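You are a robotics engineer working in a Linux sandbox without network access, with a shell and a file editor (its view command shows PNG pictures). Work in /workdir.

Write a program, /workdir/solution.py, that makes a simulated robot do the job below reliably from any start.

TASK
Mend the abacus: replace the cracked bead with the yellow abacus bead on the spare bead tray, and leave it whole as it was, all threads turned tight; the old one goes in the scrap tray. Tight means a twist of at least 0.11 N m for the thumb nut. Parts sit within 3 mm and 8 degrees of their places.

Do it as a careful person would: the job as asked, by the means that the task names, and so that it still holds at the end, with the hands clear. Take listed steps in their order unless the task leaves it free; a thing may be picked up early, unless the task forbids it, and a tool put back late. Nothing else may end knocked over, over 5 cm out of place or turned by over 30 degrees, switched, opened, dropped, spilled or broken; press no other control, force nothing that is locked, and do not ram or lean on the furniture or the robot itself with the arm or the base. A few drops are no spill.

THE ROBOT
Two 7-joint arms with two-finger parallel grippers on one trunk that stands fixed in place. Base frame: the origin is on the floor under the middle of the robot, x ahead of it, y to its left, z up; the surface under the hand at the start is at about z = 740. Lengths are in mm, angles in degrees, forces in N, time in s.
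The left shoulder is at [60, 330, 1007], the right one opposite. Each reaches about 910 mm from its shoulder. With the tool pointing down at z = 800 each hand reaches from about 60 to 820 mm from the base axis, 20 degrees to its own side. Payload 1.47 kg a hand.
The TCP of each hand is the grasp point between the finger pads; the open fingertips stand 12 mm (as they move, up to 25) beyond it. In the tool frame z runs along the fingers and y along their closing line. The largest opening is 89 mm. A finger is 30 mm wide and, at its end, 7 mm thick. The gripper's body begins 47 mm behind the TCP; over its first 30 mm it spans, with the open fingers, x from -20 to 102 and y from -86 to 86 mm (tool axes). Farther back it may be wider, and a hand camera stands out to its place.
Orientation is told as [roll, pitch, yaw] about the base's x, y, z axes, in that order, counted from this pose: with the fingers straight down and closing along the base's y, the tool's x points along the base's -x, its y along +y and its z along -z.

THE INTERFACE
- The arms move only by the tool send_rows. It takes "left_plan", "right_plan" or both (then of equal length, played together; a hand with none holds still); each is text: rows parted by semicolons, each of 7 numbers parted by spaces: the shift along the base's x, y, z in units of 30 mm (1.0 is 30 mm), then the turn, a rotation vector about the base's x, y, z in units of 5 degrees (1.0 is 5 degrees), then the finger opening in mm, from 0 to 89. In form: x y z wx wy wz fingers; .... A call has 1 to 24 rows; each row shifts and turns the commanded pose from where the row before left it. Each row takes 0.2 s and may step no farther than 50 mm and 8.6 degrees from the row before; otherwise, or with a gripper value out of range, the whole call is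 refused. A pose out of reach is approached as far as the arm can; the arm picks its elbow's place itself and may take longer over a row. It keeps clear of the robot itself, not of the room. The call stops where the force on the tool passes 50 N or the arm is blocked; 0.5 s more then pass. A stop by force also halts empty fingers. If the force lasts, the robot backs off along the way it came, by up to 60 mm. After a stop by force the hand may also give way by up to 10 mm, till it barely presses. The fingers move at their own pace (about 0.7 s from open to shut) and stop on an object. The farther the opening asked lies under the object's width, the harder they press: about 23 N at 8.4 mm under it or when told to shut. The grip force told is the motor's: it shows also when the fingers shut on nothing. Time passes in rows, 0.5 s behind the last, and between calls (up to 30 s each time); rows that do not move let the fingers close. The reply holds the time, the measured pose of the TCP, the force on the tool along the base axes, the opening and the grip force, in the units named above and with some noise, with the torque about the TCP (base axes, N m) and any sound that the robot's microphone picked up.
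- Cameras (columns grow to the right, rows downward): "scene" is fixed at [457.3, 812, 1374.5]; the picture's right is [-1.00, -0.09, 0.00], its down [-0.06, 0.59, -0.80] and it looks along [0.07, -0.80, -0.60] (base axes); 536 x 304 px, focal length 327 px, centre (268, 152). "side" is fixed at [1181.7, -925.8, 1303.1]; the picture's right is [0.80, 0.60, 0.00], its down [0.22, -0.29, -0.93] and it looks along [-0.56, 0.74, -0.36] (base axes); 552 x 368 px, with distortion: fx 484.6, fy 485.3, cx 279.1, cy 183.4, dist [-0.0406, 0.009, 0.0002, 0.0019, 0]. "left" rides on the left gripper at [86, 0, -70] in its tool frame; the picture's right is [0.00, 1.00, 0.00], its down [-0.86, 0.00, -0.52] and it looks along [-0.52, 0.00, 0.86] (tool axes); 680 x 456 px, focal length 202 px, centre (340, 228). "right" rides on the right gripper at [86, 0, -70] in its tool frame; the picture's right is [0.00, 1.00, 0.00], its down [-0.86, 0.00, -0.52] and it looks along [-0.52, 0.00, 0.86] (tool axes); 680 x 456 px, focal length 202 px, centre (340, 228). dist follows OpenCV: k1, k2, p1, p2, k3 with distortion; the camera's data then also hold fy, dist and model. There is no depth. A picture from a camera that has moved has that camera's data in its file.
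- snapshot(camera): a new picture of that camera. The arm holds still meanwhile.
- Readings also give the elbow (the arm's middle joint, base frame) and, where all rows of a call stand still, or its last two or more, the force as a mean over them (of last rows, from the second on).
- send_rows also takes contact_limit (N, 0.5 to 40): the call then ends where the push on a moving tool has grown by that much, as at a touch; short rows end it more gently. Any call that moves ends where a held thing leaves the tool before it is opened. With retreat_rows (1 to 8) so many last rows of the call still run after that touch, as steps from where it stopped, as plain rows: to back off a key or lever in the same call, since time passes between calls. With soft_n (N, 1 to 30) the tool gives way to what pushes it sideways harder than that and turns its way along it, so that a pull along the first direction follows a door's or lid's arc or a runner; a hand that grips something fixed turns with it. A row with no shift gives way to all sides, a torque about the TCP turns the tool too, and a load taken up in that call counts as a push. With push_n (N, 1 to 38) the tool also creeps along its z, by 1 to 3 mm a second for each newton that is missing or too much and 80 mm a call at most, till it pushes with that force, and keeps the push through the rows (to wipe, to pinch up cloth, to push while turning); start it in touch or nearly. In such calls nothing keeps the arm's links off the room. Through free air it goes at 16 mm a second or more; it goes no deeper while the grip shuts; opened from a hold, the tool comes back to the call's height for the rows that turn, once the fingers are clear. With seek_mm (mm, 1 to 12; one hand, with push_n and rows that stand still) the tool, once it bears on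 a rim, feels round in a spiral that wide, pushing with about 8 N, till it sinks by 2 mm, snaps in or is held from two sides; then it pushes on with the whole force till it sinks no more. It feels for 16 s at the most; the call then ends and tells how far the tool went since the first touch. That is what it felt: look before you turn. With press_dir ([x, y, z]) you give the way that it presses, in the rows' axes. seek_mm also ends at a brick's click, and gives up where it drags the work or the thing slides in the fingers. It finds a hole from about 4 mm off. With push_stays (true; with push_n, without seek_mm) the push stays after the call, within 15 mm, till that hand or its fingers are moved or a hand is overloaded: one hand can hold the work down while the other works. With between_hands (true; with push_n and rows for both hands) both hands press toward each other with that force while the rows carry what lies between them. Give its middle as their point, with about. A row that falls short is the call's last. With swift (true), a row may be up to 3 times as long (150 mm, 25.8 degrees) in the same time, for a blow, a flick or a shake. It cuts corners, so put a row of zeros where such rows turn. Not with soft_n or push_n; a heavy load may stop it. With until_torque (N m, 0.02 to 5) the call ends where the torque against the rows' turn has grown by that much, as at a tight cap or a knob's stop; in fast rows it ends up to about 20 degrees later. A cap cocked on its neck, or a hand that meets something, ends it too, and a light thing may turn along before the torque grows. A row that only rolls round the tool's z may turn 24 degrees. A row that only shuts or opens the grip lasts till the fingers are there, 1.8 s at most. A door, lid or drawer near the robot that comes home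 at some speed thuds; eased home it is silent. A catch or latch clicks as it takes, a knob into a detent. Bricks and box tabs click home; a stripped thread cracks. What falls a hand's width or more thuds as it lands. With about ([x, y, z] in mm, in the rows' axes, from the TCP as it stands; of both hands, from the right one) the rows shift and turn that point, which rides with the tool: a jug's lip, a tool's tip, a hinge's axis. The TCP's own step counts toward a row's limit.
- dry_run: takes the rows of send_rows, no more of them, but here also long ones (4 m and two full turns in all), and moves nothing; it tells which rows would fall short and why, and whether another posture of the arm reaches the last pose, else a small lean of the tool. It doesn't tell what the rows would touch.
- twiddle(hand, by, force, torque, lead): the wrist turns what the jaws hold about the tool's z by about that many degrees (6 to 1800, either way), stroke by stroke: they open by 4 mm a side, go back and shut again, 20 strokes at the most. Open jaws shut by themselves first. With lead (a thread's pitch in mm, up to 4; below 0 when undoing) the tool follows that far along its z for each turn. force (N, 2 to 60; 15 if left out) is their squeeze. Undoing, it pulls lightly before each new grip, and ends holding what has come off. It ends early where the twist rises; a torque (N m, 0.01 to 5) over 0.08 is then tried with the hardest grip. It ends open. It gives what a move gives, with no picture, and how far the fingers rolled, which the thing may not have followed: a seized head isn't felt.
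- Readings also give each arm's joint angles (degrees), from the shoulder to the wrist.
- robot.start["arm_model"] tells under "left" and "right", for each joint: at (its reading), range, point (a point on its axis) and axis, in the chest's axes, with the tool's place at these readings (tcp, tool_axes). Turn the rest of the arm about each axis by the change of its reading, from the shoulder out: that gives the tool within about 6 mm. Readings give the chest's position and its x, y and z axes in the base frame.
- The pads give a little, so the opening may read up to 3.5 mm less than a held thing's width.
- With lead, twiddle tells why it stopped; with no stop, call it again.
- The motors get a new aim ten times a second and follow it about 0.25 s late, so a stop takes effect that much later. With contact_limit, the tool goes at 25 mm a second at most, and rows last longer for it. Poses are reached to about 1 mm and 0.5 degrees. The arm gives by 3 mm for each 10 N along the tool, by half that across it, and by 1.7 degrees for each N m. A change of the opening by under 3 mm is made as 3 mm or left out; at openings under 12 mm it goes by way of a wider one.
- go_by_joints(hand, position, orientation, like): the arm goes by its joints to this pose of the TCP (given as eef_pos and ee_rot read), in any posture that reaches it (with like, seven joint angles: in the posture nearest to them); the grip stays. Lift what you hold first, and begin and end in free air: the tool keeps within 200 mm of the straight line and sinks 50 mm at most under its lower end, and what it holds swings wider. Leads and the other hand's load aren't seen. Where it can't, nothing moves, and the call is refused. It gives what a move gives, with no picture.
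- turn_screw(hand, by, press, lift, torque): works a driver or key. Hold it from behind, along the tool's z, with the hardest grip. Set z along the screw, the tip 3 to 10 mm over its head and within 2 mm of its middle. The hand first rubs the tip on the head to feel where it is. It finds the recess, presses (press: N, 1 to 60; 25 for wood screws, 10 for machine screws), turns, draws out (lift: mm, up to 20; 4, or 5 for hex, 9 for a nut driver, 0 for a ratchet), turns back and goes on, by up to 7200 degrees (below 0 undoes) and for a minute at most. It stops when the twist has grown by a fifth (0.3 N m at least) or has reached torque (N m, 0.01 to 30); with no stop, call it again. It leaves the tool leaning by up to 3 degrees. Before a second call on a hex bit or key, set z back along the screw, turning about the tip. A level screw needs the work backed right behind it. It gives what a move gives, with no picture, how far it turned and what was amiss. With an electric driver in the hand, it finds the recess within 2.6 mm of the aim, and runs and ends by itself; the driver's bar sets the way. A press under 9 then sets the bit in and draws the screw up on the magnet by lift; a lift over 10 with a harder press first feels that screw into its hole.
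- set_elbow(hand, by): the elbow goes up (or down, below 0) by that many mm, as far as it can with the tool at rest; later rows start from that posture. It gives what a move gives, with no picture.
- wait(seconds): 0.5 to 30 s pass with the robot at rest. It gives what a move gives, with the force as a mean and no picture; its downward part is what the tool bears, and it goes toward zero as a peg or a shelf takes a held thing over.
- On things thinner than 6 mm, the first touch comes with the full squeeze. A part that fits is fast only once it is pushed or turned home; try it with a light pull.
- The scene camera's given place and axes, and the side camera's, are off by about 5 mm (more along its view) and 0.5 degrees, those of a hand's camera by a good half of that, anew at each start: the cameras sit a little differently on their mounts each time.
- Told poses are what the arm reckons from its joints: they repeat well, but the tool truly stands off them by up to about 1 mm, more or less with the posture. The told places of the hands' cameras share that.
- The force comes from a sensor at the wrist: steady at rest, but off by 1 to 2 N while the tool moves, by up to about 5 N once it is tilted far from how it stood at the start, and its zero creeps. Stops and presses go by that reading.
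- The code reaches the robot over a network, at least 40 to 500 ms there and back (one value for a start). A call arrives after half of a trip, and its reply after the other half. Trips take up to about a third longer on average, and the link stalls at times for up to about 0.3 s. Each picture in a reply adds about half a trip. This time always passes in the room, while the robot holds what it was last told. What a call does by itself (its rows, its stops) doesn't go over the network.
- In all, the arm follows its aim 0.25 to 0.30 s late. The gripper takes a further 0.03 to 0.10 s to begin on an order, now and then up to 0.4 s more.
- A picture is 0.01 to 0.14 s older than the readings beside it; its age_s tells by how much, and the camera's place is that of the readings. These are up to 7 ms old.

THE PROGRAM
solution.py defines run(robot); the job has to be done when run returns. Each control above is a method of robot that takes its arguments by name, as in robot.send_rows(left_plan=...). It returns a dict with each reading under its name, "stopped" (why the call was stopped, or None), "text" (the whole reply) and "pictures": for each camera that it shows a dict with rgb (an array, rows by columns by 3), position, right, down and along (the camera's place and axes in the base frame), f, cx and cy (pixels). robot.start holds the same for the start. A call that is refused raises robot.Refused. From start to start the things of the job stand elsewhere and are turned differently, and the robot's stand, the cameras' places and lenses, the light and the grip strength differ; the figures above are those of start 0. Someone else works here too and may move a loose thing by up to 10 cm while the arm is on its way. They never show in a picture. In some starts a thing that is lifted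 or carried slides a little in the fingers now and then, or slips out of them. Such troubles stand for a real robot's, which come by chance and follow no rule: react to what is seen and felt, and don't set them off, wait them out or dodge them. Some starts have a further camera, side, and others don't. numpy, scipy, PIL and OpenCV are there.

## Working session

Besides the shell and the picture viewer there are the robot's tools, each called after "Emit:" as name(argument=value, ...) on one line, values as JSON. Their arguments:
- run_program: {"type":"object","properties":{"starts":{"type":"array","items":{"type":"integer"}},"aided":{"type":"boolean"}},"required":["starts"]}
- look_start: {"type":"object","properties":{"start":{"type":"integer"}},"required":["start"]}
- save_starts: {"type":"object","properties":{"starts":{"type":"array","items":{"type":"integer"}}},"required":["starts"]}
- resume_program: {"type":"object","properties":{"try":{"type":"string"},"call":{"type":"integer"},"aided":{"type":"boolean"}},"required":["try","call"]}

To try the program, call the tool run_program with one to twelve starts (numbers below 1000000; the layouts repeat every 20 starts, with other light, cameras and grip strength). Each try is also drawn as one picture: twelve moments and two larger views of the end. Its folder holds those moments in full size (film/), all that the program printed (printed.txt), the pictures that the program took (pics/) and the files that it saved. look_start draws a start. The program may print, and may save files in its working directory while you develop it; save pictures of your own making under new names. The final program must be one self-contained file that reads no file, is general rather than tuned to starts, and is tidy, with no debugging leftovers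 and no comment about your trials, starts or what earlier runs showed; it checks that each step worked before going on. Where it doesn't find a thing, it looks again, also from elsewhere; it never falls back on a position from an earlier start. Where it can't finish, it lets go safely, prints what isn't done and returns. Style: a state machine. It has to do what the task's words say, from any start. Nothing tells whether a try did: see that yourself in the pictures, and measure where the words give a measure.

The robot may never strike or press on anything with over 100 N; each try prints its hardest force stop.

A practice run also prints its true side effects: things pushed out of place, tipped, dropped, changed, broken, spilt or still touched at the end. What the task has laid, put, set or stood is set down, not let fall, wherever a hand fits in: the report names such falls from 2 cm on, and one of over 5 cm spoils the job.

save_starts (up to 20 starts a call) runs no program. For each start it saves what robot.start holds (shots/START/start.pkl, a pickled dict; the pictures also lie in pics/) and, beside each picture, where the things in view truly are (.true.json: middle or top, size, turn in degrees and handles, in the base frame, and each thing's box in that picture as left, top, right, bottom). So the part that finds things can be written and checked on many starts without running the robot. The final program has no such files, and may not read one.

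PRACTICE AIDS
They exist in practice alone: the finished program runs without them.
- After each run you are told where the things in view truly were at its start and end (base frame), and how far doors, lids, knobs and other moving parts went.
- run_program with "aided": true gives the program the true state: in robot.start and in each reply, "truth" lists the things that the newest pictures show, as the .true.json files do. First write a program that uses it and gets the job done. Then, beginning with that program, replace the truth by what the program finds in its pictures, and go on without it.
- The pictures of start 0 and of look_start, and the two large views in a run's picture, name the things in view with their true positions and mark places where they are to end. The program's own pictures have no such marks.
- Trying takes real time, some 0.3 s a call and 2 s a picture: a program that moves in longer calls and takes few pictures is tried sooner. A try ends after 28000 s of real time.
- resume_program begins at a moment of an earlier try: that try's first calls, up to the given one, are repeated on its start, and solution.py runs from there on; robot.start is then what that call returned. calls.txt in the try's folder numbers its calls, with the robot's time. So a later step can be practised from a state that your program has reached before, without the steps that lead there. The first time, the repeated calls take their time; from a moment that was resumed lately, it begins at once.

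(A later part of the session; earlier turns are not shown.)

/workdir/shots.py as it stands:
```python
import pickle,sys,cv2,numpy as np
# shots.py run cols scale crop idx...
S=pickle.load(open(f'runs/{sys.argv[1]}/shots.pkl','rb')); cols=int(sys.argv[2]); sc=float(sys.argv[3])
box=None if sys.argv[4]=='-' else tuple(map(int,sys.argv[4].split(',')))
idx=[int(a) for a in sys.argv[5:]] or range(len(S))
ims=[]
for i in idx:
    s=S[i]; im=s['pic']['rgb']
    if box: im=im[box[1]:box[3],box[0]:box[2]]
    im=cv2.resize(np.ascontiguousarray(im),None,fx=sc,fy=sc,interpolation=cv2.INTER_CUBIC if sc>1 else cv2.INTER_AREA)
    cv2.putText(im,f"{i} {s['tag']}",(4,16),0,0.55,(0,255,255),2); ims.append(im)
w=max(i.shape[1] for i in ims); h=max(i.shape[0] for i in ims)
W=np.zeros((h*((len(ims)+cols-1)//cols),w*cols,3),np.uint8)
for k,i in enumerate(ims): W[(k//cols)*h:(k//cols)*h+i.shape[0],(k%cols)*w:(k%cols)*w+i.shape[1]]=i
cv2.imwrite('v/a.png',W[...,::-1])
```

View /workdir/v/a.png

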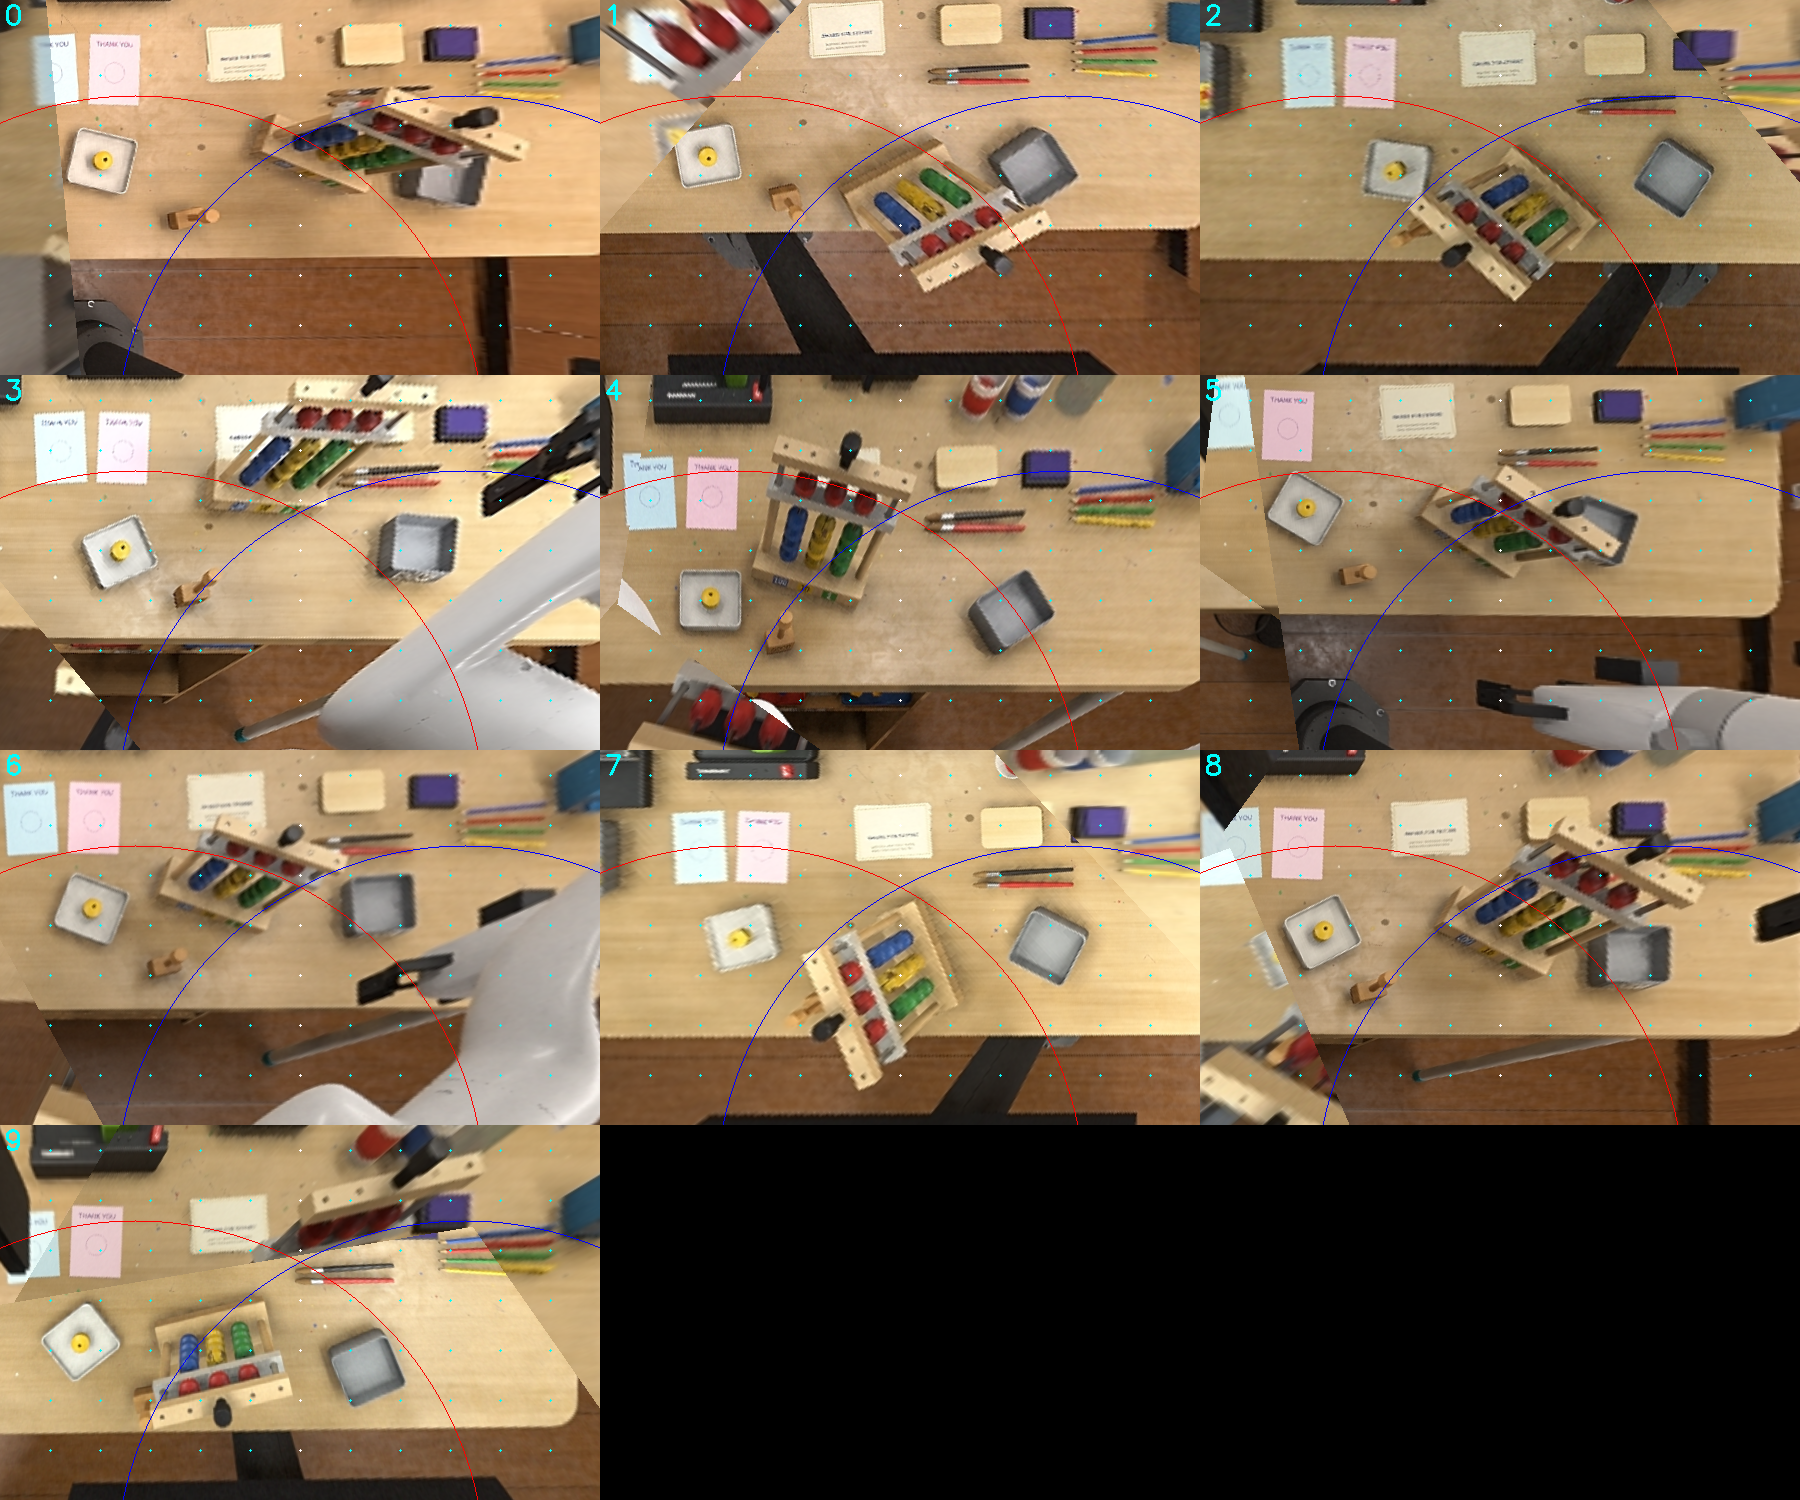

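View /workdir/v/b.png

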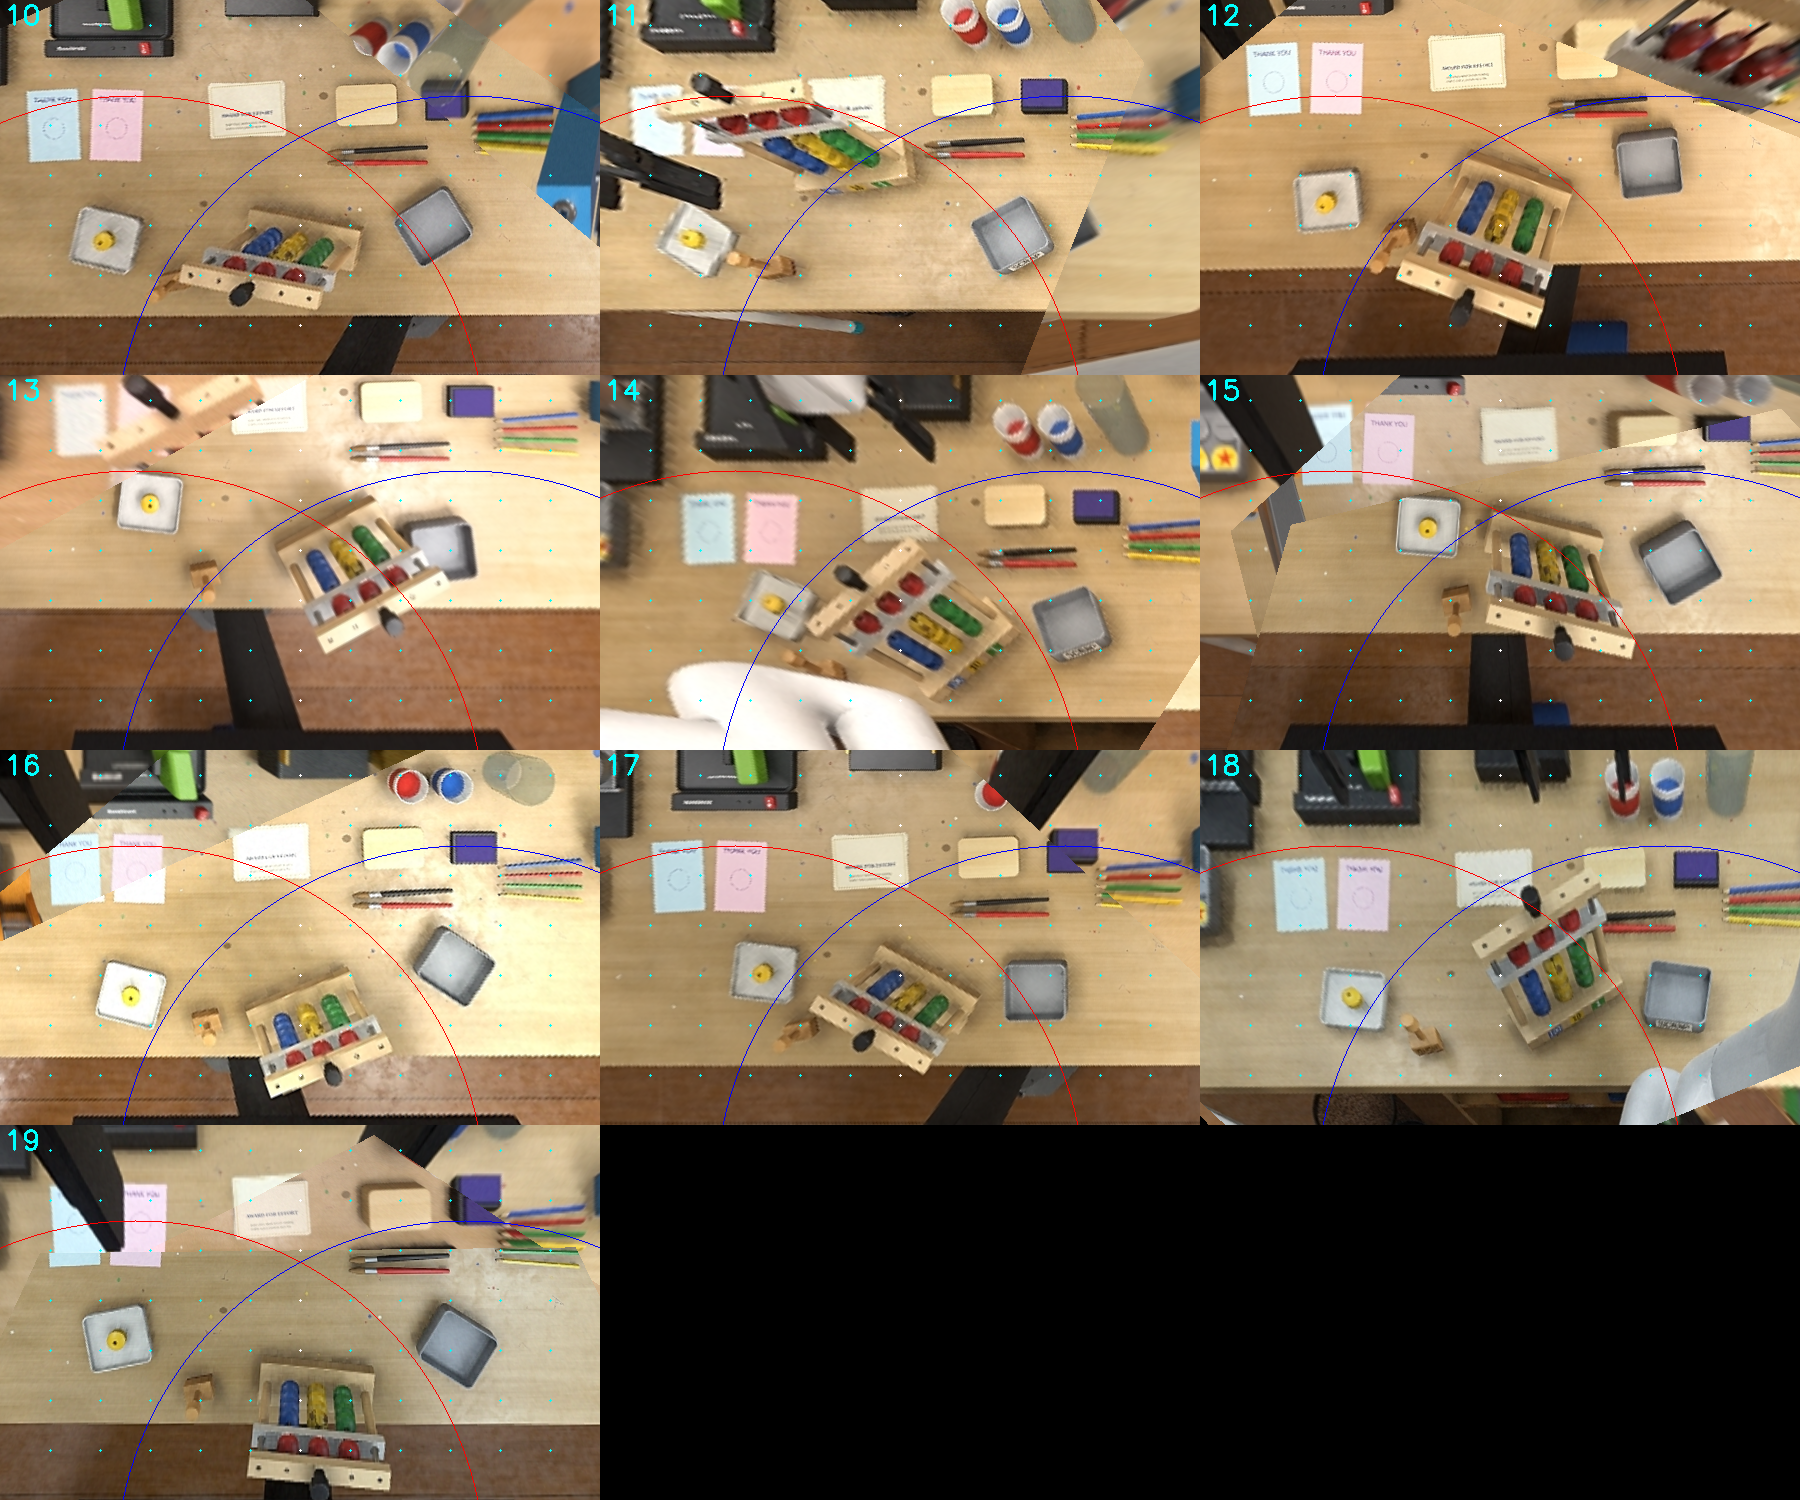

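```bash
cd /workdir && python3 shots.py 009_start17 3 2.0 190,130,490,360 && cp v/a.png v/b.png; ls runs/009_start17/film; grep -E "^(do|tight|set on|undo)" runs/009_start16/printed.txt | cut -c1-130; head -c 1500 runs/009_start17/calls.txt
```

```text
00_0s.png
01_13s.png
02_28s.png
03_42s.png
04_55s.png
05_65s.png
06_81s.png
07_94s.png
08_110s.png
09_127s.png
10_156s.png
11_167s.png
undo5 t 21.9 w8 p [437.0, -1.6, 938.7] hd -186.4 tilt 0.0 F [0.6, -1.2, 0.1] T [-0.07, 0.04, -0.05] gap 27.6 23.8 j [28.4, 7.8, 13
undo5 t 23.0 w8 p [437.0, -1.7, 938.7] hd -181.4 tilt 0.0 F [0.2, -0.5, 0.2] T [0.04, 0.03, -0.03] gap 27.6 23.9 j [28.7, 7.8, 13.
undo5 t 24.1 w8 p [437.0, -1.7, 938.7] hd -176.5 tilt 0.0 F [0.5, 0.0, 0.2] T [0.0, 0.05, 0.01] gap 27.6 24.3 j [28.9, 7.8, 13.0, 
undo5 t 25.2 w7 p [437.0, -1.8, 938.7] hd -171.4 tilt 0.0 F [0.1, 0.1, 0.1] T [-0.01, 0.0, -0.01] gap 27.6 23.8 j [29.2, 7.8, 12.8
undo flat t 28.3 w25 p [436.2, -0.6, 939.4] hd 109.0 tilt 0.1 F [-1.5, 2.3, 3.1] T [-0.01, 0.02, -0.03] gap 27.6 23.9 j [42.0, 7.4
undo 600 t 37.5 w28 p [437.1, -2.1, 939.7] hd 108.6 tilt -0.1 F [-0.7, -0.4, 0.1] T [-0.01, 0.0, 0.02] gap 27.1 23.6 j [37.6, 7.6,
undo 901 t 46.2 w24 p [438.7, -1.4, 941.1] hd 109.0 tilt -0.2 F [2.2, -1.6, -0.5] T [-0.02, 0.05, -0.02] gap 27.6 23.9 j [39.0, 7.
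undo 1201 t 55.0 w24 p [435.1, -1.4, 942.7] hd 108.6 tilt 0.1 F [-1.9, 1.9, 1.4] T [0.05, 0.15, -0.02] gap 27.6 24.7 j [35.8, 7.3,
undo 1501 t 63.9 w24 p [437.9, -1.9, 943.6] hd 109.0 tilt -0.2 F [2.5, -2.2, -0.1] T [0.01, -0.01, -0.01] gap 27.6 23.5 j [38.6, 7
undo 1801 t 74.8 w32 p [436.0, -2.5, 944.7] hd 108.6 tilt 0.1 F [-2.6, -0.6, 1.5] T [-0.06, 0.31, 0.02] gap 27.6 24.4 j [35.4, 7.5
undo 2101 t 85.7 w29 p [437.6, -1.9, 945.7] hd 108.9 tilt -0.1 F [2.1, -1.6, -0.4] T [-0.03, 0.0, 0.0] gap 27.6 24.3 j [33.3, 7.3,
undo 2402 t 96.6 w34 p [436.8, -1.7, 946.5] hd 108.6 tilt -0.0 F [-1.0, -0.9, 0.3] T [-0.03, 0.02, -0.01] gap 27.6 23.4 j [32.1, 7
set on t 104.7 w10 p [437.3, -1.4, 950.8] hd 108.4 tilt 0.0 F [-0.1, 0.3, 0.8] T [-0.02, 0.01, 0.0] gap 27.6 23.9 j [32.0, 7.2, 9.
do -300 t 108.4 w36 p [437.0, -1.0, 949.6] hd -191.8 tilt 0.1 F [-0.3, -0.2, 1.0] T [0.0, 0.08, -0.01] gap 27.6 23.9 j [14.6, 8.0,
do -600 t 119.9 w53 p [438.1, -0.6, 949.2] hd -191.4 tilt -0.1 F [1.2, 3.3, 3.5] T [0.14, -0.1, 0.0] gap 27.6 24.1 j [13.9, 8.2, 2
do -900 t 130.3 w36 p [438.2, -1.7, 946.2] hd -191.8 tilt -0.1 F [2.5, 0.1, 2.3] T [0.2, -0.05, -0.02] gap 28.1 24.0 j [13.3, 8.4,
do -1200 t 140.4 w34 p [436.9, -1.5, 945.3] hd -191.4 tilt -0.1 F [-0.9, 1.1, 2.7] T [-0.02, 0.03, 0.02] gap 27.6 24.2 j [12.8, 8.
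do -1500 t 150.9 w38 p [436.7, -1.1, 943.2] hd -191.6 tilt -0.3 F [-1.7, 1.3, 4.7] T [0.03, 0.07, 0.01] gap 27.6 23.9 j [12.2, 8.4
do -1801 t 162.8 w46 p [437.0, -1.2, 940.9] hd -191.5 tilt -0.2 F [-0.4, 0.9, 3.2] T [-0.04, 0.02, 0.01] gap 27.6 24.1 j [12.0, 8.
do -2101 t 174.3 w46 p [437.6, -1.5, 939.7] hd -191.6 tilt -0.1 F [2.1, 1.1, 3.1] T [0.08, -0.1, 0.0] gap 27.6 23.5 j [11.9, 9.0, 
do -2401 t 185.2 w44 p [437.8, -1.6, 937.5] hd -191.7 tilt -0.1 F [2.4, 1.2, 3.0] T [0.03, -0.11, 0.0] gap 27.6 23.9 j [11.7, 9.1,
do -2508 t 193.3 w22 p [436.8, -0.9, 936.0] hd 2.2 tilt -0.2 F [1.5, 0.1, 0.5] T [-0.09, -0.03, -0.03] gap 27.6 23.9 j [24.5, 8.1,
tight -2510 t 194.2 w7 p [436.9, -0.8, 935.9] hd 0.3 tilt -0.2 F [0.9, 0.6, 0.9] T [0.06, 0.03, 0.05] gap 27.6 24.1 j [24.4, 8.1, 
tight -2512 t 195.1 w8 p [436.9, -0.8, 935.9] hd -1.6 tilt -0.2 F [0.8, 0.1, 0.3] T [-0.03, 0.03, -0.03] gap 27.6 24.0 j [24.2, 8.
tight -2514 t 196.0 w8 p [436.9, -0.7, 935.9] hd -3.7 tilt -0.2 F [0.2, 0.8, 0.6] T [-0.23, -0.01, 0.13] gap 27.6 24.0 j [24.1, 8.
tight -2516 t 196.9 w8 p [436.9, -0.7, 935.9] hd -5.7 tilt -0.2 F [0.1, 1.0, 0.4] T [-0.16, -0.01, 0.17] gap 27.6 23.6 j [24.0, 8.
tight -2518 t 197.8 w7 p [436.9, -0.7, 935.9] hd -7.6 tilt -0.2 F [-0.3, 1.0, 0.8] T [-0.01, -0.02, 0.2] gap 27.6 24.0 j [23.9, 8.
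tight -2520 t 198.6 w7 p [436.9, -0.6, 935.9] hd -9.6 tilt -0.2 F [0.0, 0.0, 0.4] T [-0.18, -0.03, 0.21] gap 27.6 23.8 j [23.7, 8.
1 2.1 s send_rows
2 2.2 s dry_run
3 2.3 s dry_run
4 3.1 s send_rows
5 6.6 s go_by_joints
6 6.7 s snapshot
7 7.7 s send_rows
8 7.8 s snapshot
9 12.6 s send_rows
10 12.7 s snapshot
11 14.9 s send_rows
12 16.1 s send_rows
13 17.1 s send_rows
14 18.1 s send_rows
15 19.1 s send_rows
16 20.1 s send_rows
17 23.2 s send_rows
18 24.2 s send_rows
19 27.4 s send_rows
20 28.4 s send_rows
21 31.6 s send_rows
22 32.5 s send_rows
23 35.7 s send_rows
24 36.7 s send_rows
25 40.6 s send_rows
26 42.4 s send_rows
27 45.5 s send_rows
28 46.5 s send_rows
29 49.7 s send_rows
30 50.7 s send_rows
31 53.9 s send_rows
32 55.0 s send_rows
33 58.2 s send_rows
34 59.4 s send_rows
35 60.1 s send_rows
36 61.1 s send_rows
37 64.3 s send_rows
38 65.3 s send_rows
39 68.5 s send_rows
40 69.6 s send_rows
41 70.3 s send_rows
42 71.3 s send_rows
43 74.5 s send_rows
44 75.5 s send_rows
45 79.4 s send_rows
46 80.7 s send_rows
47 81.5 s send_rows
48 84.1 s send_rows
49 87.4 s send_rows
50 88.4 s send_rows
51 91.7 s send_rows
52 94.4 s send_rows
53 94.5 s snapshot
54 95.3 s send_rows
55 95.4 s snapshot
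56 99.3 s send_rows
57 104.8 s send_rows
58 106.2 s send_rows
59 109.5 s send_rows
60 110.4 s send_rows
61 115.4 s send_rows
62 116.8 s send_rows
63 120.0 s send_rows
64 121.0 s send_rows
65 126.9 s send_rows
66 128.3 s send_rows
67 131.8 s send_rows
68 132.7 s send_rows
69 136.8 s send_rows
70 138.2 s send_rows
71 141.4 s send_rows
72 142.3 s send_rows
73 147.8 s send_rows
74 149.2 s send_rows
75 152.4 s send_rows
76 1
```

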